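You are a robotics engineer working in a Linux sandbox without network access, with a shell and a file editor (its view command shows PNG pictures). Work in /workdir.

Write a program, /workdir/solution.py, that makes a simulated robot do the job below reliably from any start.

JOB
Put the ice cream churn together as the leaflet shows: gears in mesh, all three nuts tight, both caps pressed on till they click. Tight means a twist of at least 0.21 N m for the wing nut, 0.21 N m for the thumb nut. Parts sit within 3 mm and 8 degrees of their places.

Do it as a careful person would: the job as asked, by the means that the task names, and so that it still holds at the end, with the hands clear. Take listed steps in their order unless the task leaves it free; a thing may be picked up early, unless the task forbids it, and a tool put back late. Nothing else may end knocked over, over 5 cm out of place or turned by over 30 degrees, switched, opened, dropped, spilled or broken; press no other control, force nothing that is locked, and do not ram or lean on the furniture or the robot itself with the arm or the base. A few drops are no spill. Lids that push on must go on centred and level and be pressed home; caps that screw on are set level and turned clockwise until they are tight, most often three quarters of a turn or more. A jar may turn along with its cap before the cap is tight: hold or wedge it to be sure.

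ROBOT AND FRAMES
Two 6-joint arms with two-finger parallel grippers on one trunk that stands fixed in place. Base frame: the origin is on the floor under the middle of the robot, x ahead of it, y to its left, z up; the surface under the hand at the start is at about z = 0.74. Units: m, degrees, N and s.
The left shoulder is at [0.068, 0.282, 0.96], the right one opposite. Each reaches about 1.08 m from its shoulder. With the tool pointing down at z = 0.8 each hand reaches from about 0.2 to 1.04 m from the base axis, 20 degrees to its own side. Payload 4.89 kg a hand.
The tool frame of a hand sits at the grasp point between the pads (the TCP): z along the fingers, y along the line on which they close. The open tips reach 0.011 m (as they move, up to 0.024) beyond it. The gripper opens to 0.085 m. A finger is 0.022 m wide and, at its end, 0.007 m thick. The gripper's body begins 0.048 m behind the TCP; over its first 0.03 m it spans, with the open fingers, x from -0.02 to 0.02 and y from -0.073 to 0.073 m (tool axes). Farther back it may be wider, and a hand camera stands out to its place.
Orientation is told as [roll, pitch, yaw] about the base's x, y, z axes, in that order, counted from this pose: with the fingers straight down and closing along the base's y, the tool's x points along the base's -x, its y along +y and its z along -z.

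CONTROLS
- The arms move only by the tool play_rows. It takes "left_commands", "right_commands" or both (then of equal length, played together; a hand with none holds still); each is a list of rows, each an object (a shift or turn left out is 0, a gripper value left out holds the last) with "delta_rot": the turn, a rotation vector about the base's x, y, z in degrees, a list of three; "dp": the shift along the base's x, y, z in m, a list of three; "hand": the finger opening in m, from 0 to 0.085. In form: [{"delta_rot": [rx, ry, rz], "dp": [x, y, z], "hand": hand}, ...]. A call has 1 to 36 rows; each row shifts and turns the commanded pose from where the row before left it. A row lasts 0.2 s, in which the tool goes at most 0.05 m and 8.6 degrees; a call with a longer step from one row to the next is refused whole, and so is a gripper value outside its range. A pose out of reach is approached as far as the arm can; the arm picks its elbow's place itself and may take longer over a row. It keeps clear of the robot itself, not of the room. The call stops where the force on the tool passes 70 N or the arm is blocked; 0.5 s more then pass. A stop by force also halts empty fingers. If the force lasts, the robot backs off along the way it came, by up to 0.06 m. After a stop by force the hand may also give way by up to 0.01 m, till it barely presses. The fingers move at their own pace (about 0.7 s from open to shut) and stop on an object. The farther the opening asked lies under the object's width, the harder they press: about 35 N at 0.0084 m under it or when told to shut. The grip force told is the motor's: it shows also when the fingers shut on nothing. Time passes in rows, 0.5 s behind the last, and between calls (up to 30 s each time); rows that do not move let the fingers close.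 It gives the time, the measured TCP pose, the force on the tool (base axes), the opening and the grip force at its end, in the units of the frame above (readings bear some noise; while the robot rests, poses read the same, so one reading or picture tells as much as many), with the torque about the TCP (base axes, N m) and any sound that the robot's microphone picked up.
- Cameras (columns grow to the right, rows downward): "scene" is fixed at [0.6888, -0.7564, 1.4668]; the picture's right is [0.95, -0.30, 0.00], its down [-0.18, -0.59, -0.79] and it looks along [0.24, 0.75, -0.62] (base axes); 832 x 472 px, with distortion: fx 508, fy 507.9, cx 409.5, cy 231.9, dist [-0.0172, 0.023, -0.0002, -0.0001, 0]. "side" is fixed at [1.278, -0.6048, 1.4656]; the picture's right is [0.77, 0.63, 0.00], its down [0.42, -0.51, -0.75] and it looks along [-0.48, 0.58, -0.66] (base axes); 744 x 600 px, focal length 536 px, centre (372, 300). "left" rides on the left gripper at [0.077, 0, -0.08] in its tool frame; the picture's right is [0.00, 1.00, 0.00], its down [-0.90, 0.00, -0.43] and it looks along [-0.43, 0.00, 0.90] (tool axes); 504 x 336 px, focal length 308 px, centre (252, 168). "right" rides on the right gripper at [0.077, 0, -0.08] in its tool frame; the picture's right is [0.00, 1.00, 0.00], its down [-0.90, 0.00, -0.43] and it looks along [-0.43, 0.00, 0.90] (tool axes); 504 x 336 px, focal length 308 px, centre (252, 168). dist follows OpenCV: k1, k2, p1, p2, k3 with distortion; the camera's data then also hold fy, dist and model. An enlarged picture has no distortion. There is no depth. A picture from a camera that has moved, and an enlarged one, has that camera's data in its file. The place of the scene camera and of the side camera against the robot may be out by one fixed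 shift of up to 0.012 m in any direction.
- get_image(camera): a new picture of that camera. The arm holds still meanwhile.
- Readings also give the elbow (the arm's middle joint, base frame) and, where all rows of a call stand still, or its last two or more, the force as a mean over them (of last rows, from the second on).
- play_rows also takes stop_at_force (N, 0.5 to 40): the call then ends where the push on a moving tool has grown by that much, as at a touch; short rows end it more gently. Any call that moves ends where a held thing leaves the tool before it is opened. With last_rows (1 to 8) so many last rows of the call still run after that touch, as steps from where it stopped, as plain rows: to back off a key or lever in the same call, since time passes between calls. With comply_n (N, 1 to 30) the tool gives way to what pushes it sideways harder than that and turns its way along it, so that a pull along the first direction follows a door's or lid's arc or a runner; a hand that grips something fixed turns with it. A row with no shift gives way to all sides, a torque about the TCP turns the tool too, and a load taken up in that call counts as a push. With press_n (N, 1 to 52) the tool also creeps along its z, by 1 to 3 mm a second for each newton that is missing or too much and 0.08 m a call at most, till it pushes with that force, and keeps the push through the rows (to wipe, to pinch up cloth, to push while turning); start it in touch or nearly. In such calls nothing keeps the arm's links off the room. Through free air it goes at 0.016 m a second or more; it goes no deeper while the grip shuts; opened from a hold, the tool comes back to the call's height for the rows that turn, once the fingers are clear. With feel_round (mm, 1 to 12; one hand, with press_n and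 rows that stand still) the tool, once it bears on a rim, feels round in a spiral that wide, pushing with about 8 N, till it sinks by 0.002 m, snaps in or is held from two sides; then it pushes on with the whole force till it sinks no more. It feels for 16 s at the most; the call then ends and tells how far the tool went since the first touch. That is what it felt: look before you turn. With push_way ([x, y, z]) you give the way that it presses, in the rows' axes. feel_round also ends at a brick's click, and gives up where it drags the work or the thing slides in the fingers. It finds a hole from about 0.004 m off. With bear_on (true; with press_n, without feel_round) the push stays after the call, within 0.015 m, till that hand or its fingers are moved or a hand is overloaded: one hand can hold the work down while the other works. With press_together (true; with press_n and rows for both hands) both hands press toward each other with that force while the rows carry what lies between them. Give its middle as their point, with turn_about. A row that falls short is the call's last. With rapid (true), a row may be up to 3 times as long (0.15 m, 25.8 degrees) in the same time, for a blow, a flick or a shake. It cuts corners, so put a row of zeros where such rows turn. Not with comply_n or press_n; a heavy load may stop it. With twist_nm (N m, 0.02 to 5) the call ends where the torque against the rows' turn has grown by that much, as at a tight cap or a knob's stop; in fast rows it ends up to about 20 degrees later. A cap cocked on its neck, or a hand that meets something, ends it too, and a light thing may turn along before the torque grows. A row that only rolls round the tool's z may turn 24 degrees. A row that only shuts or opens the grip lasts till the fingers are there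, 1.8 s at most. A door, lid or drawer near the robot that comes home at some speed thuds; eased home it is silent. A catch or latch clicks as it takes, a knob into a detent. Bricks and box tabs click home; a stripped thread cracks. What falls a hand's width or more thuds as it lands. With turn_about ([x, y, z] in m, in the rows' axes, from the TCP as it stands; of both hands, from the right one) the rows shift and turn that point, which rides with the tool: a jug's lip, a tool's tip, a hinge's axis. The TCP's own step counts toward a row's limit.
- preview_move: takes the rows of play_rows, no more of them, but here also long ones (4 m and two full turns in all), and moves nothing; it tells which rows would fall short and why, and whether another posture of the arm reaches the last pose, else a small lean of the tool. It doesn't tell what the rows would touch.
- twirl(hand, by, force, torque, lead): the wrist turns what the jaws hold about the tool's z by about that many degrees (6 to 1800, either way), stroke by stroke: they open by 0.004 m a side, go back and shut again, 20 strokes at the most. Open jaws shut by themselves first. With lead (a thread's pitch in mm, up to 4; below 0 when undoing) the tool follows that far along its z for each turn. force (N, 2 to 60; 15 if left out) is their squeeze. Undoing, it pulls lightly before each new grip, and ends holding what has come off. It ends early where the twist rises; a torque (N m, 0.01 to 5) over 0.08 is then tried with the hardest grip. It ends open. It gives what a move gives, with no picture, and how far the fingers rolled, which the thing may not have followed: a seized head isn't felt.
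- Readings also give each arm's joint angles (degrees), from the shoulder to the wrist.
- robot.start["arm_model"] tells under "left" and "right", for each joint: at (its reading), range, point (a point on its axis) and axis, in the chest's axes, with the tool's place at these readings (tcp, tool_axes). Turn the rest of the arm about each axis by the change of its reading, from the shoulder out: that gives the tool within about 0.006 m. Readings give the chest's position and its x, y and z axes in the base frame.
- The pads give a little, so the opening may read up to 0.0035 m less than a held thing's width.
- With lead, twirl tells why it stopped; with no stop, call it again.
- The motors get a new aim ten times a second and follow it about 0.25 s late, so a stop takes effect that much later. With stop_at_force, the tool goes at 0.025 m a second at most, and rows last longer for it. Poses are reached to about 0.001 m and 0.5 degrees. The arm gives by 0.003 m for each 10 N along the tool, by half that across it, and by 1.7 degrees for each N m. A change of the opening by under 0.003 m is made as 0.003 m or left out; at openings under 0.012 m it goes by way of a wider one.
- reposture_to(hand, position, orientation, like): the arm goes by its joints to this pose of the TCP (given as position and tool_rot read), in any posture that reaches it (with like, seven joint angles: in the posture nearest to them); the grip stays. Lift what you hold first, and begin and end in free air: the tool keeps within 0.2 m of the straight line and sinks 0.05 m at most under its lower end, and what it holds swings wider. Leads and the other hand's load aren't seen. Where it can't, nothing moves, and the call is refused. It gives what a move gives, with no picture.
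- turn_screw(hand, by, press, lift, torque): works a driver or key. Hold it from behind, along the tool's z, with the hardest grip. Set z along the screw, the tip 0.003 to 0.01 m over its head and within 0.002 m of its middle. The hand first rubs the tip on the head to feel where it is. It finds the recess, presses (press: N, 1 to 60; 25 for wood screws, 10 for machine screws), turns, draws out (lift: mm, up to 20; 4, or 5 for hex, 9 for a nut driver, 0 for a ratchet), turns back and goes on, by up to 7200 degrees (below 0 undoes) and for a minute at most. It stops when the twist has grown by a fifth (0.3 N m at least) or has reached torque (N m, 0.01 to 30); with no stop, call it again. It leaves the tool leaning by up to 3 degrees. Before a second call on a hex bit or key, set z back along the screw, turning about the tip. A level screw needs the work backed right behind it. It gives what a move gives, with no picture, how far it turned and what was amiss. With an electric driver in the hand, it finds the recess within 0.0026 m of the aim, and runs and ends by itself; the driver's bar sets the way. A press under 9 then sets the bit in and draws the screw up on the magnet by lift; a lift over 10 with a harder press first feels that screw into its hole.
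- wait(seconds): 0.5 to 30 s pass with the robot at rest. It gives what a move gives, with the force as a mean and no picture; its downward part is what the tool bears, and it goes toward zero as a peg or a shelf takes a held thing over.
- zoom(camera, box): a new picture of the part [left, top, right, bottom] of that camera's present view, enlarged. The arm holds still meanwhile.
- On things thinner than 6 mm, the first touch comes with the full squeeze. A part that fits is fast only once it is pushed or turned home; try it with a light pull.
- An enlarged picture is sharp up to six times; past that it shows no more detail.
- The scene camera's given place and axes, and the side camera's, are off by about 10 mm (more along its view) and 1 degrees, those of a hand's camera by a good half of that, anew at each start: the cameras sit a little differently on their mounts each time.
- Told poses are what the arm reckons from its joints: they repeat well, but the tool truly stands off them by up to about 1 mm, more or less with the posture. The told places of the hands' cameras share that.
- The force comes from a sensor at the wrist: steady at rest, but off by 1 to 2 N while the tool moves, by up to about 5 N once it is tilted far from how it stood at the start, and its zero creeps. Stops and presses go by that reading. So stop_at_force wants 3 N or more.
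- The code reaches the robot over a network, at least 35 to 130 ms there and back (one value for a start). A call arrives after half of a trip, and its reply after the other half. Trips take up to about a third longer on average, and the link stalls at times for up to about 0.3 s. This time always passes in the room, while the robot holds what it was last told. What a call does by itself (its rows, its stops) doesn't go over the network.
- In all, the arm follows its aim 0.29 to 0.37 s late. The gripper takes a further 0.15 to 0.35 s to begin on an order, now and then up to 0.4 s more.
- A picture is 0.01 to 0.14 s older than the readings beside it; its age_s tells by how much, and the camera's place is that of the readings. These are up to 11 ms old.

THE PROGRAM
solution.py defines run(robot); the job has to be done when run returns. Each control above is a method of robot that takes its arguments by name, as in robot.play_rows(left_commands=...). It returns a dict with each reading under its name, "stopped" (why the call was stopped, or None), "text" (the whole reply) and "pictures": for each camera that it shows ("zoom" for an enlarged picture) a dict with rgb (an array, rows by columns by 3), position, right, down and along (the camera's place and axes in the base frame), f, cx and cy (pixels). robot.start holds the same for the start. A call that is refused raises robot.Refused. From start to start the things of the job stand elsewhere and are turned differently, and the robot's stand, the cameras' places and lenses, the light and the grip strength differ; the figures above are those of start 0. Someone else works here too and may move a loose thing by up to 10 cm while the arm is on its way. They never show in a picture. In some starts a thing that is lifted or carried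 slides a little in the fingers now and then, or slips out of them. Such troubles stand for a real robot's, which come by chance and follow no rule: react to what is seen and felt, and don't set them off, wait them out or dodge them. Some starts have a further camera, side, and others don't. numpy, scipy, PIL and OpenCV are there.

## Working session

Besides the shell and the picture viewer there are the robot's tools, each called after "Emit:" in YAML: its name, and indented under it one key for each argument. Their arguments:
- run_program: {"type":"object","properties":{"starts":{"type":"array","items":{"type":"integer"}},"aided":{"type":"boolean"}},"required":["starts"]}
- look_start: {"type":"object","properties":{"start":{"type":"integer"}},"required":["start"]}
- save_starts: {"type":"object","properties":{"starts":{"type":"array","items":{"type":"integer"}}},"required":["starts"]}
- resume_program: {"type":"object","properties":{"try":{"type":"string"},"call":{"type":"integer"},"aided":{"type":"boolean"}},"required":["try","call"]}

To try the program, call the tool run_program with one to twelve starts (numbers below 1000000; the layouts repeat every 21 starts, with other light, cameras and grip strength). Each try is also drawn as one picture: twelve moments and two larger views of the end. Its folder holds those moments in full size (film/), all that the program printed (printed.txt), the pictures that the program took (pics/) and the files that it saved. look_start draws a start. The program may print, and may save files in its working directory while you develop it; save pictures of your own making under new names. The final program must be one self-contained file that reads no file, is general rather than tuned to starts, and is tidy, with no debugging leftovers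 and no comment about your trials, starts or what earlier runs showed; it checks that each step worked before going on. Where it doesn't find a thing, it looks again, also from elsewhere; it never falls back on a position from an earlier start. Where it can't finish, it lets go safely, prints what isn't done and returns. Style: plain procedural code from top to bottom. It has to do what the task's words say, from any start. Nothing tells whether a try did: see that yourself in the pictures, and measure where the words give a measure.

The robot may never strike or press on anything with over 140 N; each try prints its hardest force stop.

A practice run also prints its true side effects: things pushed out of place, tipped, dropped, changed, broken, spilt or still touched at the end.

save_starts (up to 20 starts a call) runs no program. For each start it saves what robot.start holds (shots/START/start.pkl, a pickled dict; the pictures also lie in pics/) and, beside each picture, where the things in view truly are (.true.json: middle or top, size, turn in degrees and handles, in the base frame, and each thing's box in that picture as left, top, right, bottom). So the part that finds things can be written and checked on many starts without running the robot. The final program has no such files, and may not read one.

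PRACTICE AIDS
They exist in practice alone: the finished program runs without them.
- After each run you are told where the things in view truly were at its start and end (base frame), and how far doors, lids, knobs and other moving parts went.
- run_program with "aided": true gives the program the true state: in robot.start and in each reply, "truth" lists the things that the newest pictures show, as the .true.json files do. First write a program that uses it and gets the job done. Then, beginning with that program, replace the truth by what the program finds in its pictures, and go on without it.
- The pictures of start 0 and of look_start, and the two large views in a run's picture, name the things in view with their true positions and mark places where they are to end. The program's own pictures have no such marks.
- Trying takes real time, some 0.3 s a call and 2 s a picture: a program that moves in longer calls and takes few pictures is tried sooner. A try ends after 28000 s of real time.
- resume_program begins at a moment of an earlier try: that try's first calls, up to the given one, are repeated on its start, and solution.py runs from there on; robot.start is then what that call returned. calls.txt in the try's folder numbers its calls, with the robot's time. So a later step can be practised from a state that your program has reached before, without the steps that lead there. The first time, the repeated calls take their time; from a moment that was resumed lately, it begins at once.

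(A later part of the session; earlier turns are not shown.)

```bash
cd /workdir; cat src/70_handle.py
```

```text
# ---------------------------------------------------------------- taking hold of parts

ALL_ROUND = range(0, 360, 15)
TILTS = sorted(range(-56, 57, 8), key=abs)


def pad_places(height, turns, along=(0,), across=(0,), slant=0.0):
    """Where the middle between the pads may lie on a part (mm), for these turns of the hand against it."""
    return [frame(turn=(0, 0, turn)) @ frame(np.array([x, y, height]) * MM, (-slant * np.sign(y), 0, 0))
            for turn in turns for x in along for y in across]


# kind: places for the pads, how far below them the finger tips may go, width, room for the open fingers (mm)
GRIPS = {
    "tub": (pad_places(121, (0, 20, -20, 40, -40, 180, 160, 200, 140, 220), across=(88.5, -88.5), slant=5.6), 15, 11, 29),
    "can": (pad_places(109, ALL_ROUND, across=(46.5, -46.5)), 11, 4, 16),
    "dasher": (pad_places(126, ALL_ROUND), 14, 10, 24),
    "slat": (pad_places(83, (0, 180), along=(0, 3, -3, 5, -5)), 9, 6, 12),
    "lid": (pad_places(18, ALL_ROUND), 6.5, 27.6, 16),
    "frame": (pad_places(6, (0, 180)), 4, 40, 18),
    "wing nut": (pad_places(6, (0, 180)), 3.5, 16, 14),
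    "large gear": (pad_places(15, (0, 90, 180, 270)), 4.5, 22, 16),
    "small gear": (pad_places(28, ALL_ROUND), 9, 27.4, 14),
    "crank": (pad_places(6, (0, 180)), 4, 29.7, 14),
    "shaft cap": (pad_places(8, ALL_ROUND), 5, 17.8, 14),
    "grip cap": (pad_places(8, ALL_ROUND), 5, 17.8, 14),
    "thumb nut": (pad_places(10, ALL_ROUND), 6.5, 26.4, 14),
    "grip": (pad_places(27, ALL_ROUND), 9, 23.7, 14),
}
# how far (degrees) a keyed part is turned to and fro where it does not go on at once
TWIDDLE = {"large gear": 5.0, "small gear": 3.0, "crank": 2.0}


# kind: the points (x and z, mm) at which it is pinched when it has fallen over
PINCHES = {
    "can": [(0, 107)], "dasher": [(0, 95)], "slat": [(0, 76), (0, 62), (0, 48)], "lid": [(0, 18)], "frame": [(50, 28)],
    "wing nut": [(0, 13)], "large gear": [(0, 5)], "small gear": [(0, 27)], "crank": [(66, 30)],
    "shaft cap": [(0, 8)], "grip cap": [(0, 8)], "thumb nut": [(0, 9)], "grip": [(0, 24)],
}
STEEPEST = 66


def hinge_of(pose):
    """The level axis about which a fallen part has tipped over."""
    return heading(bearing(pose[:3, 0] if lean_of(pose) > 170 else np.cross(UP, pose[:3, 2])))


def grip_of(name):
    """A part's entry in GRIPS; for a fallen part one with the closing line level, about which it can be turned up."""
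    if not fallen(name):
        return GRIPS[kind_of(name)]
    pose = now["parts"][name]
    body, places = apply(pose, SKINS[kind_of(name)]), []
    for x, z in PINCHES[kind_of(name)]:
        middle = apply(pose, np.array([x, 0, z]) * MM)
        middle[2] = max(middle[2], body[:, 2].min() + 0.0085)
        places += [upright(*middle, bearing(hinge_of(pose)) + turn) for turn in (90, -90)]
    local = apply(inverse(places[0]), body)
    width = np.ptp(local[np.hypot(local[:, 0], local[:, 2]) < 0.0085, 1])
    return [inverse(pose) @ place for place in places], 7, width / MM, 14


def width_of(name):
    return grip_of(name)[2] * MM


def opening_for(name):
    return width_of(name) + grip_of(name)[3] * MM


def grasps(name, tilt):
    """The poses of the tool, in a part's frame, that hold it with that tilt about the closing line."""
    places, below, width, _ = grip_of(name)
    tool = tool_pose((0, 0, 0), 0, tilt) @ frame((0, 0, 0.007 - tip_reach(width * MM)))
    lowest = apply(tool, [(x, 0, tip_reach(width * MM)) for x in (0.011, -0.011)])[:, 2].min()
    return [place @ shifted(tool, (-below * MM - lowest) * UP) for place in places]


def slant_of(tool):
    """How far (degrees) the tool points off straight down."""
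    return 180 - lean_of(tool)


def way_in(name, tool):
    """The shift, back along the fingers, from a grasp to well above the part."""
    return tool[:3, 2] * (body_of(name)[:, 2].max() + 0.04 - tool[2, 3]) / tool[2, 2]


def mistrust(tool):
    """What speaks against a grasp because it is like those that have failed."""
    return sum(1.5 / (1 + (np.linalg.norm(turn_between(tool, other)) / 25) ** 2)
               for other in now["failed"] if np.linalg.norm((tool - other)[:3, 3]) < 0.03)


def station_cost(hand, tool, opening, cloud, ways, memory):
    """How awkward it is for the hand to be at a pose and to leave it by each of the shifts; infinite if it can't."""
    key = (opening, *np.round(tool[:3].ravel(), 4))
    if key not in memory:
        memory[key] = np.inf
        tools = [tool] + [shifted(tool, share * way) for way in ways for share in (0.4, 1)]
        if slant_of(tool) < STEEPEST and reachable(hand, tool) and reachable(hand, tools[2]):
            room = min(hand_room(hand, other, opening, cloud) for other in tools)
            if room > 0.0005:
                memory[key] = (max(0.0, 1 - room / 0.012) ** 2 * 3 + (stretch(hand, tool)[1] / 150) ** 2 / 2
                               + slant_of(tool) / 24 + (slant_of(tool) / 50) ** 4 + mistrust(tool))
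    return memory[key]


def plan_grasp(hand, name, goals, depth, places):
    """The least awkward way to take the part, lift it straight up, and lower it by depth to one of the goals.

    Returns (cost, tool in the part's frame, goal); the cost is infinite if there is no way."""
    cloud, memory, best = cloud_of(places), {}, (np.inf, None, None)
    wide, narrow = opening_for(name), width_of(name) + 0.01
    for tilt in TILTS:
        for grasp in grasps(name, tilt):
            tool, slants = pose_of(name) @ grasp, [slant_of(goal @ grasp) for goal in goals]
            if min(slants) < STEEPEST and (slant_of(tool) + min(slants)) / 24 < best[0]:
                cost = station_cost(hand, tool, wide, cloud, (0.025 * UP, way_in(name, tool)), memory)
                for goal in goals if cost + min(slants) / 24 < best[0] else ():
                    total = cost + station_cost(hand, goal @ grasp, narrow, cloud, [depth * UP], memory)
                    best = min(best, (total, grasp, goal), key=lambda entry: entry[0])
    return best


def equivalents(name, pose, step=15):
    """The poses in which the part looks the same."""
    return [pose @ upright(0, 0, 0, turn) for turn in range(0, 360, KINDS[kind_of(name)][1] or step)]


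def shut_on(hand, name):
    if abs(set_jaws(hand, 0.0) - width_of(name)) > 0.003:
        print('  MISS',now["opening"][hand],width_of(name))
        set_jaws(hand, opening_for(name))
        raise lost(name, "the hand missed the " + name)


def seize(hand, name, goals, depth):
    """Take hold of a part so that it can be lowered by depth to one of the goals. Returns that goal."""
    confirm(look_round(hand, name, (-70, 70)), name, 0.008, turn=45.0 if "gear" in name else 10.0)
    cost, grasp, goal = plan_grasp(hand, name, goals, depth, scenery(*with_load(name)))
    if np.isinf(cost):
        raise Trouble("there is no room to take the " + name)
    way = way_in(name, pose_of(name) @ grasp)
    travel(hand, raised(hand, shifted(pose_of(name) @ grasp, way), 0.0), opening_for(name))
    confirm([close_up(hand, name)], name, 0.004, height=0.0, turn=0.0)
    tool = pose_of(name) @ grasp
    now["failed"].append(tool)
    move(hand, raised(hand, shifted(tool, way), 0.0), shifted(tool, -0.025 * tool[:3, 2]))
    if go(hand, tool, stop_at_force=8):
        if np.linalg.norm((now["tool"][hand] - tool)[:3, 3]) > 0.003:
            move(hand, raised(hand, shifted(tool, way), 0.0))
            raise lost(name, "the hand met something at the " + name)
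        tool = shifted(tool, (now["tool"][hand][2, 3] + 0.001 - tool[2, 3]) * UP)
    trim(hand, tool)
    shut_on(hand, name)
    now["failed"].pop()
    return goal


def take(hand, name, goals, depth):
    """Pick a part up and note how it sits in the fingers. Returns the goal that it can be lowered to."""
    goal = seize(hand, name, goals, depth)
    view, turn = close_up(hand, name, 0.016), 2 * bool(symmetry_of(name, pose_of(name)))
    pose, _ = refine([view], shape_of(name), pose_of(name), (0.001, 0.001, 0, 0, 0, turn), (8, 6, 4, 3, 2, 1.5, 1.2))
    now["stowed"].discard(name)
    now["held"][hand] = (name, inverse(now["tool"][hand]) @ pose)
    now["bias"][hand] = slide(hand, view, np.zeros(6))
    move(hand, shifted(now["aim"][hand], 0.025 * UP), step=0.01)
    check_grip(hand)
    return goal


def check_grip(hand):
    """Make sure that the fingers still hold the part; if not, it is taken to lie somewhere below."""
    name = now["held"][hand][0]
    if now["opening"][hand] < width_of(name) - 0.003:
        now["parts"][name] = upright(*pose_of(name)[:2, 3], now["table"][hand])
        del now["held"][hand]
        raise lost(name, "the " + name + " has slipped out of the fingers")


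def slid(hand, values):
    """The held part's place in the tool's frame after it slid along the pads and turned between them."""
    pads = (0, 0, tip_reach(now["opening"][hand]) - 0.006)
    return nudged(now["held"][hand][1], values, pads)


def slide(hand, view, start):
    """The values for slid(), near the start, that the view shows, and the share of the outline that was found."""
    shape, tool = shape_of(now["held"][hand][0]), now["tool"][hand]
    values, support = adjust(lambda values: [(view, shape, tool @ slid(hand, values + start), view["camera"])],
                             (0.0015, 0.0003, 0.0015, 0.2, 1.5, 0.3), (6, 4, 3, 2, 1.5, 1.2))
    return values + start, support


def likely_slides(hand, view):
    """Values for slid() at which the held part lies well on the view's edges, best first."""
    shape, tool, found = shape_of(now["held"][hand][0]), now["tool"][hand], []
    moves = np.stack(np.meshgrid(span(0.012, 0.0006), 0.0, span(0.015, 0.0006)), -1).reshape(-1, 3)
    reach = max(2, int(round(0.0006 * view["f"] / 0.12)))
    for pitch in span(24, 1.5):
        total, count = scan(view, shape, tool @ slid(hand, (0, 0, 0, 0, pitch, 0)), moves @ tool[:3, :3].T, reach)
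        score = total / np.maximum(count, 0.8 * count.max() + 1)
        found.append((score.max(), np.array([*moves[score.argmax()], 0, pitch, 0])))
    return [values for _, values in sorted(found, key=lambda entry: -entry[0])]


def regard(hand):
    """Look whether the held part has slid in the fingers, and note how it sits now. A slat shows only its edge."""
    check_grip(hand)
    name = now["held"][hand][0]
    if kind_of(name) == "slat":
        return
    view, (bias, clear) = close_up(hand, name, 0.016), now["bias"][hand]
    values, support = slide(hand, view, bias)
    if support < 0.85 * clear:
        sags = [bias + np.append(-drop * now["tool"][hand][2, :3], (0, 0, 0)) for drop in (0.003, 0.006, 0.009)]
        fits = [slide(hand, view, start) for start in sags + likely_slides(hand, view)[:5]]
        values, support = max([(values, support + 0.03), *fits], key=lambda entry: entry[1] - 0.005 * abs(entry[0][4]))
    if support < 0.55 * clear:
        raise Trouble("the " + name + " sits askew in the fingers")
    tool, (points, _, _, shown) = now["tool"][hand], visible_edges(view, shape_of(name), pose_of(name))
    before, after = (project(view, apply(tool @ slid(hand, state), points[shown])) for state in (bias, values))
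    across = np.sqrt(np.mean(np.sum((after - before) ** 2, 1))) * 0.12 / view["f"]
    if across > 0.0005 or np.linalg.norm((values - bias)[:3]) > 0.0015:
        now["held"][hand] = (name, slid(hand, values - bias))


def tool_for(hand, pose):
    """The tool's pose that puts the held part at the pose."""
    return pose @ inverse(now["held"][hand][1])


def peck(hand, goal, height, phase):
    """Lower the held part to the goal; where it comes down on something too soon, lift it and try again beside that.

    Returns how far above the goal it ended."""
    name, centre, lowest, count = now["held"][hand][0], goal, np.inf, 0
    while count < 20:
        turn = TWIDDLE.get(name, 0.0) * (0, 0, 1, -1, 0, 2, -2)[count % 7]
        trial = nudged(centre, [*(0.00045 * np.sqrt(count) * heading(phase + 137.5 * count)), 0, 0, turn])
        above = tool_for(hand, shifted(trial, min(height, lowest + 0.003) * UP))
        move(hand, raised(hand, now["aim"][hand], above[2, 3]), above)
        trim(hand, above, tries=2)
        touched = go(hand, tool_for(hand, shifted(trial, -0.005 * UP)), stop_at_force=4)
        check_grip(hand)
        if not touched:
            raise Trouble("there is nothing under the " + name)
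        left = pose_of(name)[2, 3] - goal[2, 3]
        if left < 0.002 + 0.0005 * min(count, 3):
            break
        centre, count = (trial, 1) if left < lowest - 0.004 else (centre, count + 1)
        lowest = left
    return left


def lower(hand, goal, depth):
    """Bring the held part over the goal and lower it there."""
    slack = 0.012 if kind_of(now["held"][hand][0]) == "slat" else np.clip(depth / 5, 0.0035, 0.013)
    for phase in (0, 70):
        travel(hand, tool_for(hand, shifted(goal, (depth + 0.004) * UP)))
        regard(hand)
        if peck(hand, goal, depth + 0.004, phase) < slack:
            return
    raise Trouble("the " + now["held"][hand][0] + " does not go in")


def put_down(hand, goal):
    """Lower the held part onto the bench at the goal, until it or the fingers touch."""
    travel(hand, tool_for(hand, shifted(goal, 0.03 * UP)))
    check_grip(hand)
    go(hand, tool_for(hand, shifted(goal, -0.01 * UP)), stop_at_force=4)
    move(hand, shifted(now["tool"][hand], 0.0005 * UP))


def loosen(hand, opening):
    """Open the fingers; the part stays where it is."""
    name, pose = now["held"][hand][0], pose_of(now["held"][hand][0])
    now["parts"][name] = upright(*pose[:3, 3], yaw_of(pose)) if not toppled(pose) else pose
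    del now["held"][hand]
    set_jaws(hand, opening)


def let_go(hand):
    """Open the fingers and take them up, clear of the part."""
    name = now["held"][hand][0]
    loosen(hand, width_of(name) + 0.01)
    move(hand, raised(hand, now["aim"][hand], body_of(name)[:, 2].max() + 0.04))
```

```bash
cd /workdir; cat src/40_motion.py src/50_world.py
```

```text
# ---------------------------------------------------------------- the arms

SIDE = {"left": 1.0, "right": -1.0}
OTHER = {"left": "right", "right": "left"}
DOWN = frame(turn=(0, 180, 0))
MOUNT = frame((0.077, 0, -0.08)) @ frame(turn=(0, -25.4, 0)) @ frame(turn=(0, 0, 90))
ARM_OFFSET, WRIST_LINK, HAND_LENGTH, ARM_LENGTH = 0.134, 0.100, 0.242, 0.817
WRIST_RANGE = 165.0
TABLE_HEIGHT = 0.74

now = {}


class Trouble(Exception):
    """A step did not work."""


def tool_pose(position, yaw=0.0, tilt=0.0):
    """The tool pointing down at that yaw; tilt > 0 swings the fingers away from the camera's side."""
    return frame(position, (0, 0, yaw)) @ frame(turn=(0, -tilt, 0)) @ DOWN


def arm_heading(hand, pose):
    wrist = pose[:3, 3] - HAND_LENGTH * pose[:3, 2] - now["shoulder"][hand]
    return bearing(wrist) + SIDE[hand] * np.degrees(np.arcsin(min(1.0, ARM_OFFSET / np.hypot(*wrist[:2]))))


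def lean_and_yaw(hand, pose):
    """The tool's lean from straight down (a rotation vector) and its yaw on the branch that the wrist has."""
    axis = np.cross(-UP, pose[:3, 2])
    lean = axis / (np.linalg.norm(axis) + 1e-12) * np.degrees(np.arccos(np.clip(-pose[2, 2], -1, 1)))
    facing = arm_heading(hand, pose)
    return lean, facing + wrap(yaw_of(frame(turn=-lean) @ pose @ DOWN) - facing)


def wrist_link(hand, pose):
    """The level normal of the arm's plane, and the direction of the link between the first two wrist joints."""
    normal = heading(arm_heading(hand, pose) + 90)
    link = np.cross(pose[:3, 2], normal)
    return normal, link / np.linalg.norm(link)


def wrist_joints(hand, pose):
    """The two wrist joints behind the tool and the end of the forearm."""
    normal, link = wrist_link(hand, pose)
    second = pose[:3, 3] - HAND_LENGTH * pose[:3, 2]
    first = second - WRIST_LINK * link
    return np.array([second, first, first - ((first - now["shoulder"][hand]) @ normal) * normal])


def stretch(hand, pose):
    """The distance from shoulder to wrist, and the angle of the last joint, with the tool at the pose."""
    link = wrist_link(hand, pose)[1]
    roll = np.degrees(np.arctan2(link @ pose[:3, 1], -link @ pose[:3, 0]))
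    return np.linalg.norm(wrist_joints(hand, pose)[2] - now["shoulder"][hand]), roll


def reachable(hand, pose, spare=0.008):
    length, roll = stretch(hand, pose)
    return length < ARM_LENGTH - spare and abs(roll) < WRIST_RANGE


def note(reply):
    """Take over the readings of a reply."""
    for hand in SIDE:
        if hand + "_position" in reply:
            pose = frame(reply[hand + "_position"])
            pose[:3, :3] = Rotation.from_euler("xyz", reply[hand + "_tool_rot"], degrees=True).as_matrix()
            now["tool"][hand] = pose @ DOWN
            now["force"][hand] = np.array(reply[hand + "_contact_force"])
            now["torque"][hand] = np.array(reply[hand + "_ft_torque"])
            now["opening"][hand] = reply[hand + "_opening"]
    now["reply"] = reply
    return reply


def between(hand, start, end, step=0.04, angle=8.0):
    """Evenly spaced poses from start (left out) to end."""
    (lean0, yaw0), (lean1, yaw1) = lean_and_yaw(hand, start), lean_and_yaw(hand, end)
    shift = end[:3, 3] - start[:3, 3]
    count = int(np.ceil(max(np.linalg.norm(shift) / step, (np.linalg.norm(lean1 - lean0) + abs(yaw1 - yaw0)) / angle) - 1e-4))
    return [frame(start[:3, 3] + share * shift, lean0 + share * (lean1 - lean0))
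            @ frame(turn=(0, 0, yaw0 + share * (yaw1 - yaw0))) @ DOWN for share in np.linspace(0, 1, count + 1)[1:]]


def play(hand, poses, opening=None, **options):
    """Send the tool through the poses, one row each. Returns why it stopped, or None."""
    path = [now["aim"][hand], *(poses or [now["aim"][hand]])]
    rows = [{"dp": (end[:3, 3] - start[:3, 3]).tolist(), "delta_rot": turn_between(start, end).tolist()}
            for start, end in zip(path, path[1:])]
    if opening is not None:
        rows[0]["hand"] = float(np.clip(opening, 0, 0.085))
    for first in range(0, len(rows), 36):
        stopped = note(now["robot"].play_rows(**{hand + "_commands": rows[first:first + 36]}, **options))["stopped"]
        if stopped:
            break
    aim, tool = path[-1], now["tool"][hand]
    if stopped:
        passed = [nudged(start, share * np.append(row["dp"], row["delta_rot"]))
                  for start, row in zip(path, rows) for share in np.linspace(0, 1, 81)]
        aim = min(passed, key=lambda pose: np.linalg.norm(pose[:3] - tool[:3], axis=0) @ (0.02, 0.02, 0.02, 1))
    if "press_n" in options:
        way = np.array(options.get("push_way", tool[:3, 2]))
        aim = shifted(aim, way * (way @ (tool - aim)[:3, 3]))
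    astray = np.linalg.norm((aim - tool)[:3, 3]) > 0.004 or np.linalg.norm(turn_between(aim, tool)) > 2.5
    now["aim"][hand] = tool if astray or "feel_round" in options else aim
    return stopped


def go(hand, *poses, opening=None, step=0.047, angle=8.0, **options):
    """Move in straight lines through the poses."""
    path = [now["aim"][hand]]
    for pose in poses:
        path += between(hand, path[-1], pose, step, angle)
    return play(hand, path[1:], opening, **options)


def move(hand, *poses, **options):
    """Go through the poses in free air."""
    stopped = go(hand, *poses, **options)
    if stopped:
        raise Trouble("the " + hand + " hand was stopped on its way: " + stopped)


def trim(hand, pose, within=0.0004, tries=3):
    """In free air, correct the aim until the measured tool is at the pose."""
    for _ in range(tries):
        miss, twist = pose[:3, 3] - now["tool"][hand][:3, 3], turn_between(now["tool"][hand], pose)
        if np.hypot(*miss[:2]) < within and abs(miss[2]) < 2 * within and np.linalg.norm(twist) < 0.35:
            break
        move(hand, nudged(now["aim"][hand], np.concatenate([miss, twist])))
    now["aim"][hand] = pose if np.linalg.norm(pose[:3, 3] - now["tool"][hand][:3, 3]) < 0.002 else now["tool"][hand]


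def set_jaws(hand, opening):
    play(hand, [], opening)
    return now["opening"][hand]


# ---------------------------------------------------------------- the hand cameras

def camera_at(hand, tool):
    return tool @ MOUNT @ now["correction"][hand]


def picture(hand, points=None, border=0.0):
    """A view from the hand's camera, enlarged around the points (plus a border, in m) if there are any."""
    camera = camera_at(hand, now["tool"][hand])
    if points is None:
        taken = now["robot"].get_image(camera=hand)["pictures"][hand]
    else:
        lens = now["lens"][hand]
        size, pixels = np.array(lens["size"], float), project(lens, points, camera)
        extra = border * lens["f"] / np.linalg.norm(np.mean(points, 0) - camera[:3, 3])
        low, high = np.clip(pixels.min(0) - extra, 0, size), np.clip(pixels.max(0) + extra, 0, size)
        half = size / 2 * np.clip(((high - low) / size).max(), 1 / 6, 1)
        middle = np.clip((low + high) / 2, half, size - half)
        box = [int(round(value)) for value in (*(middle - half), *(middle + half))]
        taken = now["robot"].zoom(camera=hand, box=box)["pictures"]["zoom"]
    return make_view(taken, now["tool"][hand], now["opening"][hand], now["correction"][hand])


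def wake(robot):
    now.clear()
    for key in ("tool", "force", "torque", "opening", "shoulder", "lens", "correction", "table", "parts", "held", "bias"):
        now[key] = {}
    note(robot.start)
    now.update(robot=robot, aim=dict(now["tool"]), fitted=["tub"], views=[], surveys=0, refuted=[], failed=[],
               seat=np.zeros(3), lost=set(), stowed={"dasher", "slat 1", "slat 2"})
    for hand in SIDE:
        now["shoulder"][hand] = np.array(robot.start["chest position"]) + robot.start["arm_model"][hand]["point"][0]
        now["lens"][hand] = lens_of(robot.start["pictures"][hand])
        now["correction"][hand], now["table"][hand] = np.eye(4), TABLE_HEIGHT


# ---------------------------------------------------------------- where things are, and room for the hands

COARSE_SKINS = {kind: skin(shape, 0.006 if len(skin(shape, 0.006)) < 800 else 0.012) for kind, (shape, _) in KINDS.items()}
SIZES = {kind: np.linalg.norm(points, axis=1).max() for kind, points in COARSE_SKINS.items()}
SKINS = {kind: skin(shape, 0.002 if SIZES[kind] < 0.1 else 0.004) for kind, (shape, _) in KINDS.items()}


def kind_of(name):
    return name.rstrip(" 12")


def fallen(name):
    return toppled(now["parts"][name])


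def shape_of(name, pose=None):
    """A part's shape, with the edges that show as it lies at its known pose or at the one given."""
    lies = toppled(now["parts"][name] if pose is None else pose) and kind_of(name) in RESTS
    return KINDS[kind_of(name)][0] + (RESTS[kind_of(name)][1] if lies else [])


def symmetry_of(name, pose):
    """The turn about the upright after which the part looks the same (0: any)."""
    return KINDS[kind_of(name)][1] if abs(pose[2, 2]) > 0.995 else 360


def pose_of(name):
    for hand, (held, hold) in now["held"].items():
        if held == name:
            return now["tool"][hand] @ hold
    return now["parts"][name]


def scenery(*left_out):
    """The poses, by name, of all known things but those."""
    return {name: pose_of(name) for name in now["parts"] if name not in left_out}


def on_churn(name):
    if name not in now["parts"]:
        return False
    position = pose_of(name)[:3, 3] - pose_of("tub")[:3, 3]
    return position[2] > 0.008 and np.hypot(*position[:2]) < 0.125


def with_load(name):
    """The part, and if it is the tub, all that it carries."""
    return [name] + [other for other in now["parts"] if name == "tub" and on_churn(other)]


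def body_of(name, pose=None):
    return apply(pose_of(name) if pose is None else pose, COARSE_SKINS[kind_of(name)])


def middle_of(name, pose=None):
    body = body_of(name, pose)
    return (body.min(0) + body.max(0)) / 2


def laid(name, pose, spot):
    """The pose shifted so that the part rests on the spot, with its middle over it."""
    foot = np.append(middle_of(name, pose)[:2], apply(pose, SKINS[kind_of(name)])[:, 2].min())
    return shifted(pose, spot - foot)


def cloud_of(places):
    return np.vstack([np.full((1, 3), 9.0)] + [apply(pose, SKINS[kind_of(name)]) for name, pose in places.items()])


def segment_distance(points, start, end):
    along = end - start
    share = np.clip((points - start) @ along / (along @ along + 1e-12), 0, 1)
    return np.linalg.norm(points - start - share[:, None] * along, axis=1)


def hand_room(hand, tool, opening, cloud):
    """The least distance from the gripper and wrist to the cloud's points, and from its bulk to the table."""
    shape = gripper_shape(opening)
    local = apply(inverse(tool), cloud)
    near = local[(local[:, 2] < 0.05) & (np.abs(local[:, 0] - 0.02) < 0.105) & (np.abs(local[:, 1]) < 0.12)]
    room = min(0.025, depth_outside(shape, near).min(initial=1.0))
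    bulk = np.vstack([corners_of(item) for item in shape[:4] if item[0] == "box"])
    room = min(room, apply(tool, bulk)[:, 2].min() - now["table"][hand])
    joints = wrist_joints(hand, tool)
    if joints[:, 2].min() < cloud[1:, 2].max(initial=0) + 0.09:
        room = min(room, *(segment_distance(cloud, a, b).min() - 0.06 for a, b in zip(joints, joints[1:])))
    return min(room, joints[:, 2].min() - 0.06 - now["table"][hand])


def part_room(name, pose, places):
    """The least distance from a part at the pose to the other things."""
    body, room = body_of(name, pose), 0.05
    for other, place in places.items():
        if np.linalg.norm(body - place[:3, 3], axis=1).min() < 0.05 + SIZES[kind_of(other)]:
            room = min(room, depth_outside(shape_of(other, place), apply(inverse(place), body)).min())
    return room


def raised(hand, pose, height):
    """The pose at that height (if it is lower), drawn toward the shoulder as far as the arm needs."""
    pose = shifted(pose, (0, 0, max(0.0, height - pose[2, 3])))
    inward = heading(bearing(now["shoulder"][hand] - pose[:3, 3]))
    while stretch(hand, pose)[0] > ARM_LENGTH - 0.008:
        pose = shifted(pose, 0.004 * inward)
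    return pose


def way_out(hand, pose, opening):
    """The pose, if it is low beside the churn, moved away as far as it takes for the hand to go straight up."""
    if "tub" not in now["parts"] or not 0.1 < gap(pose[:3, 3], pose_of("tub")[:3, 3]) < 0.3:
        return pose
    cloud = cloud_of({name: pose_of(name) for name in now["fitted"]})
    outward = heading(bearing(pose[:3, 3] - pose_of("tub")[:3, 3]))
    heights = np.arange(pose[2, 3] + 0.02, pose_of("tub")[2, 3] + 0.15, 0.02)
    for _ in range(15):
        if all(hand_room(hand, raised(hand, pose, height), opening, cloud) > 0.008 for height in heights):
            break
        pose = shifted(pose, 0.01 * outward)
    return pose


def sagged(steps, free):
    """Way points through every other step, each as low as is free, with gentle slopes between."""
    heights = []
    for tool in steps:
        while free(shifted(tool, -0.015 * UP)):
            tool = shifted(tool, -0.015 * UP)
        heights.append(tool[2, 3])
    points = []
    for i in sorted({*range(0, len(steps), 2), len(steps) - 1}):
        height = np.max(heights - 0.04 * np.maximum(np.abs(np.arange(len(steps)) - i) - 2, 0))
        points.append(shifted(steps[i], (height - steps[i][2, 3]) * UP))
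    return points


def route(hand, goal, opening):
    """Way points to the goal that keep the hand clear of things, and a load as near the bench as they allow."""
    held, hold = now["held"].get(hand, (None, None))
    places = scenery(held)
    cloud = cloud_of(places)

    def free(tool):
        return (hand_room(hand, tool, opening, cloud) > 0.018
                and (not held or part_room(held, tool @ hold, places) > 0.018
                     and body_of(held, tool @ hold)[:, 2].min() > now["table"][hand] + 0.018))

    start, end = (way_out(hand, pose, opening) for pose in (now["aim"][hand], goal))
    for height in np.arange((min if held else max)(start[2, 3], end[2, 3]), 1.22, 0.02):
        first, last = raised(hand, start, height), raised(hand, end, height)
        steps = [first] + between(hand, first, last, 0.02, 12.0)
        if held:
            bend = shifted(last, 0.55 * (first - last)[:3, 3])
            bend = raised(hand, turned(bend, (0, 0, arm_heading(hand, bend) - arm_heading(hand, last))), 0.0)
            steps = [first] + between(hand, first, bend, 0.022, 8.0) + between(hand, bend, last, 0.022, 8.0)
        if all(map(free, steps)):
            return [start, *(sagged(steps, free) if held else (first, last)), end, goal]
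    raise Trouble("there is no free way for the " + hand + " hand")


def travel(hand, goal, opening=None):
    """Take the hand, and what it holds, to the goal over the top of things."""
    if gap(now["aim"][OTHER[hand]][:3, 3], goal[:3, 3]) < 0.35 and "gripper" not in now["parts"]:
        park(OTHER[hand])
    move(hand, *route(hand, goal, max(now["opening"][hand], opening or 0.0)), opening=opening)


def park(hand):
    goal = tool_pose(now["shoulder"][hand] + (0.48, 0.0, 0.1))
    if gap(now["aim"][hand][:3, 3], goal[:3, 3]) > 0.01:
        move(hand, *route(hand, goal, now["opening"][hand]))


def touch(hand, name, point, reach):
    """Bring the shut finger tips down on a point of a part. Returns the height at which they meet it."""
    cloud, yaw = cloud_of(scenery(name)), lean_and_yaw(hand, now["aim"][hand])[1]
    tools = [tool_pose(point + tip_reach(0.0) * UP, yaw + swing) for swing in (0, 45, -45, 90, -90, 180)]
    tool = max(tools, key=lambda tool: (reachable(hand, tool), min(0.004, hand_room(hand, tool, 0.0, cloud))))
    travel(hand, shifted(tool, reach * UP), 0.0)
    trim(hand, shifted(tool, reach * UP))
    if not go(hand, shifted(tool, -reach * UP), stop_at_force=4):
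        raise Trouble("the " + name + " can't be felt where it should be")
    return now["tool"][hand][2, 3] - tip_reach(0.0)
```

```bash
cd /workdir; cat src/60_look.py
```

```text
# ---------------------------------------------------------------- looking at parts

BENCH = ((0.615, 1.12), (-0.6, 0.6))
SURVEY = ((0.68, 0.07, 0), (0.7, 0.26, 0), (0.68, 0.42, 0), (0.8, 0.42, 12), (0.78, 0.28, 6), (0.8, 0.12, 12))
LOOSE = ("tub", "frame", "stand", "lid", "can", "crank", "small gear", "large gear", "shaft cap", "grip cap", "grip",
         "thumb nut", "wing nut 1", "wing nut 2")
SEEN = 0.33
MOUNT_PLAY = np.array([0.003] * 3 + [0.5] * 3 + [0.003] * 3 + [1.0])
END_FOR_END = frame((0, 0, 0.09), (180, 0, 0))
IN_STAND = {"dasher": (0, 0.029, 0.015), "slat 1": (0.025, -0.029, 0.008), "slat 2": (-0.025, -0.029, 0.008)}


def screened(view, name):
    """The view, told which other things may hide the named part."""
    eye, target = view["camera"][:3, 3], body_of(name).mean(0)
    reach = np.linalg.norm(body_of(name) - target, axis=1).max()
    view["screens"] = [(shape_of(other), place) for other, place in scenery(name).items()
                       if segment_distance(body_of(other), eye, target).min() < reach + 0.01]
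    return view


def close_up(hand, name, border=0.012):
    return screened(picture(hand, body_of(name), border), name)


def share_in_sight(hand, tool, name, middle, radius):
    """How much of a part's outline around the middle the camera would see from that pose of the tool."""
    view = dict(now["lens"][hand], camera=camera_at(hand, tool))
    view["fingers"] = finger_mask(view, tool, 0.085)
    shape, pose = shape_of(name), pose_of(name)
    points, _, _, facing = visible_edges(dict(view, margin=-1e4, screens=[]), shape, pose)
    facing &= np.linalg.norm(apply(pose, points) - middle, axis=1) < radius
    return (visible_edges(screened(view, name), shape, pose)[3] & facing).sum() / (facing.sum() + 0.1)


def safe_height(hand):
    """A height at which the tool passes over every lost part, wherever on the bench that may stand."""
    tops = [SKINS[kind_of(name)][:, 2].max() + 0.015 * (name in IN_STAND) for name in now["lost"]]
    return now["table"][hand] + max(tops, default=0.0) + 0.035


def viewpoint(hand, name, turn, middle, radius):
    """A free pose of the tool with a clear, steep view of a part's spot, as near that turn of the wrist as may be."""
    cloud, best, floor = cloud_of(scenery()), (np.inf, None), safe_height(hand)
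    options = [(abs(swing) / 300 + tilt / 150 + rise * 1.5, swing, tilt, rise)
               for swing in (0, 30, -30, 60, -60, 90, -90) for tilt in (0, 12, 24) for rise in (0.05, 0.09, 0.15, 0.22)]
    for cost, swing, tilt, rise in sorted(options):
        if best[0] < cost:
            break
        tool = tool_pose(middle, arm_heading(hand, tool_pose(middle)) + turn + swing, tilt)
        tool = shifted(tool, -max(rise, (middle[2] - floor) / tool[2, 2]) * tool[:3, 2])
        tool = raised(hand, tool, 0.0)
        if reachable(hand, tool) and hand_room(hand, tool, 0.085, cloud) > 0.018:
            cost += 1.2 * (1 - share_in_sight(hand, tool, name, middle, radius)) + gap(tool[:3, 3], middle)
            best = min(best, (cost, tool), key=lambda entry: entry[0])
    if best[1] is None:
        raise Trouble("the " + name + " can't be looked at")
    return best[1]


def look_round(hand, name, turns, features=(), border=0.012):
    """Views of a part from several sides: of all of it, or of its features (x, y, z, radius in mm)."""
    body, views = body_of(name), []
    spots = [(apply(pose_of(name), np.array(feature[:3]) * MM), feature[3] * MM) for feature in features]
    for middle, radius in spots or [(np.append(middle_of(name)[:2], body[:, 2].max()), 1.0)]:
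        facing = stretch(hand, now["aim"][hand])[1]
        for turn in sorted(turns, reverse=bool(facing < 0)):
            travel(hand, viewpoint(hand, name, turn, middle, radius), 0.085)
            views.append(screened(picture(hand, [middle], radius), name) if spots else close_up(hand, name, border))
    return views


def settle(views, name, half, rises=(0.0,), height=0.0005, lean=0.0, turn=10.0):
    """Fit a part near its known pose. Returns the pose and the share of its outline that was found."""
    shape = shape_of(name)
    turn *= bool(symmetry_of(name, pose_of(name)))
    starts = [search(views, shape, shifted(pose_of(name), rise * UP), half, turn)[0] for rise in rises]
    return max((refine(views, shape, start, (0.003, 0.003, height, lean, lean, min(turn, 4))) for start in starts),
               key=lambda entry: entry[1])


def lost(name, message):
    """The trouble to raise when a part has to be looked for anew."""
    if name not in now["fitted"]:
        now["lost"].add(name)
    return Trouble(message)


def confirm(views, name, half, **allowances):
    """Note the part's pose as the views show it; it must be about where it was."""
    pose, support = settle(views, name, half, **allowances)
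    if support < SEEN:
        raise lost(name, "the " + name + " is not where it was")
    if name in now["fitted"]:
        now["parts"].update({other: shifted(pose_of(other), (pose - pose_of(name))[:3, 3] * (1, 1, 0))
                             for other in now["fitted"] if other != name})
    now["parts"][name] = pose


def remounted(correction, pose, values):
    """A camera's correction changed by six values, and a standing part's pose by four more."""
    return correction @ frame(values[:3], values[3:6]), nudged(pose, [*values[6:9], 0, 0, values[9]])


def rough_mount(views, guess):
    """A first correction to the camera's told place, and the gear frame's pose, from fits to the single views."""
    shape = KINDS["frame"][0]
    marks = np.array([[110, 0, 10], [-110, 0, 10], [0, 0, 10], [0, 20, 10], [0, -20, 10]]) * MM
    seen = []
    for view in views:
        pose, _ = search([view], shape, guess, 0.03, 4, rises=span(0.02, 0.01))
        pose, _ = refine([view], shape, pose, (0.005, 0.005, 0.008, 1, 1, 2))
        seen.append(project(view, apply(pose, marks)))

    def misfit(values):
        correction, pose = remounted(np.eye(4), guess, values)
        errors = [project(view, apply(pose, marks), view["told"] @ correction) - pixels for view, pixels in zip(views, seen)]
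        return np.append(errors, values[8] / 0.003)

    return remounted(np.eye(4), guess, least_squares(misfit, np.zeros(10), loss="soft_l1", x_scale=MOUNT_PLAY).x)


def fine_mount(hand, views, correction, pose):
    """Note the correction, and the gear frame's pose, with which all views agree."""
    def layout(values):
        trial, place = remounted(correction, pose, values)
        return [(view, KINDS["frame"][0], place, view["told"] @ trial) for view in views]

    values, support = adjust(layout, MOUNT_PLAY, (6, 4, 3, 2, 1.5, 1.2, 1.2))
    if support < 0.6:
        raise Trouble("the " + hand + " camera could not be calibrated")
    now["correction"][hand], now["parts"]["frame"] = remounted(correction, pose, values)
    now["table"][hand] = pose_of("frame")[2, 3]


def calibrate(hand):
    """Find how the hand's camera really sits, and the table's height, by looking at the gear frame and touching it."""
    middle = now["parts"]["frame"][:3, 3] + (-0.03, 0.02 * SIDE[hand], 0.22)
    facing = arm_heading(hand, tool_pose(middle))
    stations = [((0, 0, 0), facing + turn * SIDE[hand], 0) for turn in (-135, -45, 45, 135)]
    stations += [((-0.02, -0.09, 0), 0, 0), ((-0.02, 0.09, 0), 0, 0), ((-0.12, 0, 0), 0, 20), ((0, 0, 0.1), 0, -10)]
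    views = []
    for shift, yaw, tilt in stations:
        travel(hand, raised(hand, tool_pose(middle + shift, yaw, tilt), 0.0), 0.085)
        views.append(picture(hand, body_of("frame"), 0.03))
    fine_mount(hand, views, *rough_mount(views, pose_of("frame")))
    near = look_round(hand, "frame", (-135, -45, 45, 135), [(35, 0, 42, 40)])
    confirm(near, "frame", 0.002)
    fine_mount(hand, views + near, now["correction"][hand], pose_of("frame"))
    ends = apply(pose_of("frame"), [(0.085, 0, 0.01), (-0.085, 0, 0.01)])
    rise = touch(hand, "frame", ends[np.argmax(ends[:, 1] * SIDE[hand])], 0.006) - ends[0, 2]
    now["correction"][hand] = inverse(MOUNT) @ frame((0, 0, -rise)) @ MOUNT @ now["correction"][hand]
    now["table"][hand] += rise


def free_hands():
    return [hand for hand in SIDE if hand not in now["held"] and not (hand == "left" and "gripper" in now["parts"])]


def nearer_hand(name):
    return max(free_hands(), key=lambda hand: SIDE[hand] * pose_of(name)[1, 3])


def wide_view(hand, tool):
    """Add a wide view from that pose of the tool, or from as far above it as the things there require."""
    cloud = cloud_of(scenery())
    tool = raised(hand, tool, 0.0)
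    while hand_room(hand, tool, 0.085, cloud) < 0.02:
        tool = raised(hand, tool, tool[2, 3] + 0.02)
    travel(hand, tool, 0.085)
    now["views"].append(dict(picture(hand), hand=hand))


def survey():
    """Take wide views of the bench, each time from other places, and of the places where parts were lost."""
    sway = np.sin(now["surveys"] * np.array([2.0, 1.3, 0.9])) * (0.03, 0.04, 15)
    now.update(views=[], surveys=now["surveys"] + 1)
    for hand in free_hands():
        for x, y, tilt in SURVEY:
            wide_view(hand, tool_pose((x + sway[0], y * SIDE[hand] + sway[1], now["table"][hand] + 0.28), sway[2], tilt))
    for name in sorted(now["lost"] & set(now["parts"])):
        hand = nearer_hand(name)
        middle = np.append(pose_of(name)[:2, 3], now["table"][hand] + 0.2)
        for turn in (-110, 0, 110):
            wide_view(hand, tool_pose(middle, arm_heading(hand, tool_pose(middle)) + turn))


def sightings(name, start, half, count, blocked=True):
    """The likeliest places of a part in the wide views, as (score, pose): the start, shifted by up to half and turned."""
    others = [(shape_of(other), place) for other, place in scenery(*with_load(name), *now["lost"], "gripper").items()]
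    for view in now["views"]:
        view.update(screens=others, camera=view["told"] @ now["correction"][view["hand"]])
        view["known"] = known_mask(view, others if toppled(start) or SIZES[kind_of(name)] < 0.03 else [])
    return candidates(now["views"], shape_of(name, start), symmetry_of(name, start), start, half, others * blocked, count)


def locate(name, middle=np.mean(BENCH, 1), half=np.ptp(BENCH, axis=1) / 2):
    """The likeliest standing place of a part on the bench, as (score, pose)."""
    start = upright(middle[0], middle[1], np.mean(list(now["table"].values())))
    return max(sightings(name, start, half, 10), default=(0.0, None),
               key=lambda entry: entry[0] * calm(now["views"], shape_of(name, start), entry[1]))


def put_in_place(name, pose):
    """Note the pose of a part, and with it of what it carries."""
    if name == "tub":
        pose = upright(*pose[:3, 3], wrap(yaw_of(pose) + 90, 180) - 90)
        change = pose @ inverse(now["parts"].get("tub", pose))
        now["parts"].update({other: change @ now["parts"][other] for other in with_load(name)[1:]})
        now["seat"] = apply(change, now["seat"])
    if name == "stand":
        now["parts"].update({other: pose @ frame(IN_STAND[other]) for other in now["stowed"]})
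    now["parts"][name] = pose
    now["lost"].discard(name)


def take_stock():
    """Find in the wide views the tub and the loose parts: first where they were, else anywhere."""
    missing, done = [], now["fitted"] + ["stand"] * (set(IN_STAND) <= set(now["fitted"]))
    for name in LOOSE:
        if name == "tub" or name not in done and name not in now["lost"] and not on_churn(name):
            known = name in now["parts"]
            score, pose = locate(name, pose_of(name)[:3, 3], (0.012, 0.012)) if known else locate(name)
            if name == "tub" and score < 0.5:
                put_in_place(name, max([(score, pose_of(name)), locate(name)], key=lambda entry: entry[0])[1])
            elif score >= 0.5:
                put_in_place(name, pose)
            else:
                missing.append(name)
    now["lost"].update(missing)
    for name in [name for name in (*LOOSE, *IN_STAND) if name in now["lost"] and name not in done]:
        hunt(name)


# ---------------------------------------------------------------- finding a part that has fallen or was moved

def rests_of(name, spot):
    """The poses in which a part can rest on the spot."""
    turns = [(0, 0, 0)] * (name not in IN_STAND) + RESTS.get(kind_of(name), [[]])[0]
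    return [laid(name, frame(turn=turn), spot) for turn in turns]


def merit(views, name, pose):
    """The pose settled on close views with some freedom in all directions, as (merit, pose)."""
    shape = shape_of(name, pose)
    pose, support = refine(views, shape, pose, (0.003, 0.003, 0.001, 2, 2, 4), (9, 6, 4, 3, 2, 1.5, 1.2))
    seen = sum(visible_edges(view, shape, pose)[3].mean() for view in views)
    body = body_of(name, pose)
    sunk = np.min([depth_outside(shape_of(other, place), apply(inverse(place), body))
                   for other, place in scenery(name, *now["lost"]).items()], 0) < -0.0015
    return support * np.sqrt(likeness(views, shape, pose, "busy") * min(1.0, seen / 0.8)) * (sunk.mean() < 0.3), pose


def swing(views, name, pose, axis, half, shift=0.012):
    """The resting part turned about an axis by up to half, and shifted a little, to lie best on the views' edges."""
    middle = middle_of(name, pose)
    foot = np.append(middle[:2], apply(pose, SKINS[kind_of(name)])[:, 2].min())
    arm = np.linalg.norm(np.cross(body_of(name, pose) - middle, axis), axis=1).max()
    trials = [laid(name, turned(pose, angle * axis), foot) for angle in span(half, min(12.0, np.degrees(0.0025 / arm)))]
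    return max((search(views, shape_of(name, pose), trial, shift, reach=7) for trial in trials), key=lambda entry: entry[1])[0]


def best_lie(views, name, guess):
    """How a part lies near the guess, as close views show it: in any of its rests, or propped on something."""
    foot = np.append(middle_of(name, guess)[:2], apply(guess, SKINS[kind_of(name)])[:, 2].min())
    poses = [swing(views, name, rest, UP, symmetry_of(name, rest) / 2, 0.022) for rest in rests_of(name, foot)]
    poses.append(swing(views, name, guess, UP, 10))
    fits = [merit(views, name, pose) for pose in poses]
    for score, pose in sorted(fits, key=lambda entry: -entry[0])[:2]:
        for half in (32, 12):
            for axis in range(3):
                pose = swing(views, name, pose, pose[:3, axis], half)
        score, pose = merit(views, name, pose)
        fits.append((score - 0.05, pose))
    score, pose = max(fits, key=lambda entry: entry[0])
    if kind_of(name) == "slat" and lean_of(pose) > 95:
        pose = pose @ END_FOR_END
    return score, upright(*pose[:3, 3], yaw_of(pose)) if lean_of(pose) < 5 else pose


def is_twin(name, pose):
    """Whether the other part of the same kind is known to be there."""
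    return any(kind_of(other) == kind_of(name) and np.linalg.norm(middle_of(other) - middle_of(name, pose)) < 0.012
               for other in scenery(name, *now["lost"]))


def inspect(name, guess):
    """Look closely at where a part may be, and note how it lies there. Returns the merit of that."""
    now["parts"][name] = guess
    views = look_round(nearer_hand(name), name, (-110, 0, 110), border=0.022)
    score, now["parts"][name] = best_lie(views, name, guess)
    return 0.0 if is_twin(name, pose_of(name)) else score


def due():
    """The part that the leaflet asks for next."""
    return next(name for name in SEATS if name not in now["fitted"])


def sightings_off_bench(name):
    """Sightings of a lost part on top of the stand or the churn, in its slot in the stand, or on its seat."""
    tub, found = pose_of("tub")[:3, 3], []
    tops = [(tub + height * UP, 0.13) for height in (0.134, 0.16) if height < 0.15 or "frame" in now["fitted"]]
    homes = [shifted(seat_of(name), SEATS[name][2] * MM * UP)] if name == due() else []
    if "stand" in now["parts"]:
        tops.append((pose_of("stand")[:3, 3] + 0.024 * UP, 0.07))
        homes += [pose_of("stand") @ frame(IN_STAND[name])] if name in IN_STAND else []
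    for spot, half in tops:
        for rest in rests_of(name, spot) if gap(spot, pose_of(name)[:3, 3]) < 0.25 else ():
            found += [(0.8 * score, pose) for score, pose in sightings(name, rest, (half, half), 4)
                      if abs(part_room(name, pose, scenery(name))) < 0.005]
    return found + [(score + 0.1, pose) for home in homes for score, pose in sightings(name, home, (0.004, 0.004), 1, False)]


def guesses(name):
    """Where the wide views suggest that a lost part is, likeliest first."""
    table, areas = np.mean(list(now["table"].values())), [np.array(BENCH) + (-0.02, 0.02)]
    if name in now["parts"]:
        areas.append(np.clip(pose_of(name)[:2, 3:] + (-0.15, 0.15), areas[0][:, :1], areas[0][:, 1:]))
    found = [entry for area in areas for rest in rests_of(name, np.append(area.mean(1), table))
             for entry in sightings(name, rest, np.ptp(area, axis=1) / 2, 5)]
    if name in now["parts"] and name in SEATS:
        found += sightings_off_bench(name)

    def weight(entry):
        middle = middle_of(name, entry[1])
        doubts = sum(kind == kind_of(name) and gap(place, middle) < 0.015 for kind, place in now["refuted"])
        distance = gap(middle, pose_of(name)[:3, 3]) if name in now["parts"] else 0.0
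        return entry[0] * calm(now["views"], shape_of(name, entry[1]), entry[1]) * 0.7 ** doubts / (1 + distance ** 2 / 0.2)

    picked = []
    for _, pose in sorted(found, key=lambda entry: -weight(entry)):
        if not is_twin(name, pose) and all(np.linalg.norm(middle_of(name, pose) - middle_of(name, other)) > 0.02 for other in picked):
            picked.append(pose)
    return picked


def hunt(name):
    """Look closely at the likeliest places of a lost part, one after another, until it is clearly seen."""
    last, best = now["parts"].get(name), (0.5, None)
    for guess in guesses(name)[:4]:
        try:
            best = max(best, (inspect(name, guess), now["parts"][name]), key=lambda entry: entry[0])
        except Trouble as trouble:
            print("Trouble:", trouble)
        if best[0] > 0.6:
            break
        now["refuted"].append((kind_of(name), middle_of(name, guess)))
    now["parts"].pop(name, None)
    if best[1] is not None:
        put_in_place(name, best[1])
    elif last is not None:
        now["parts"][name] = last
```

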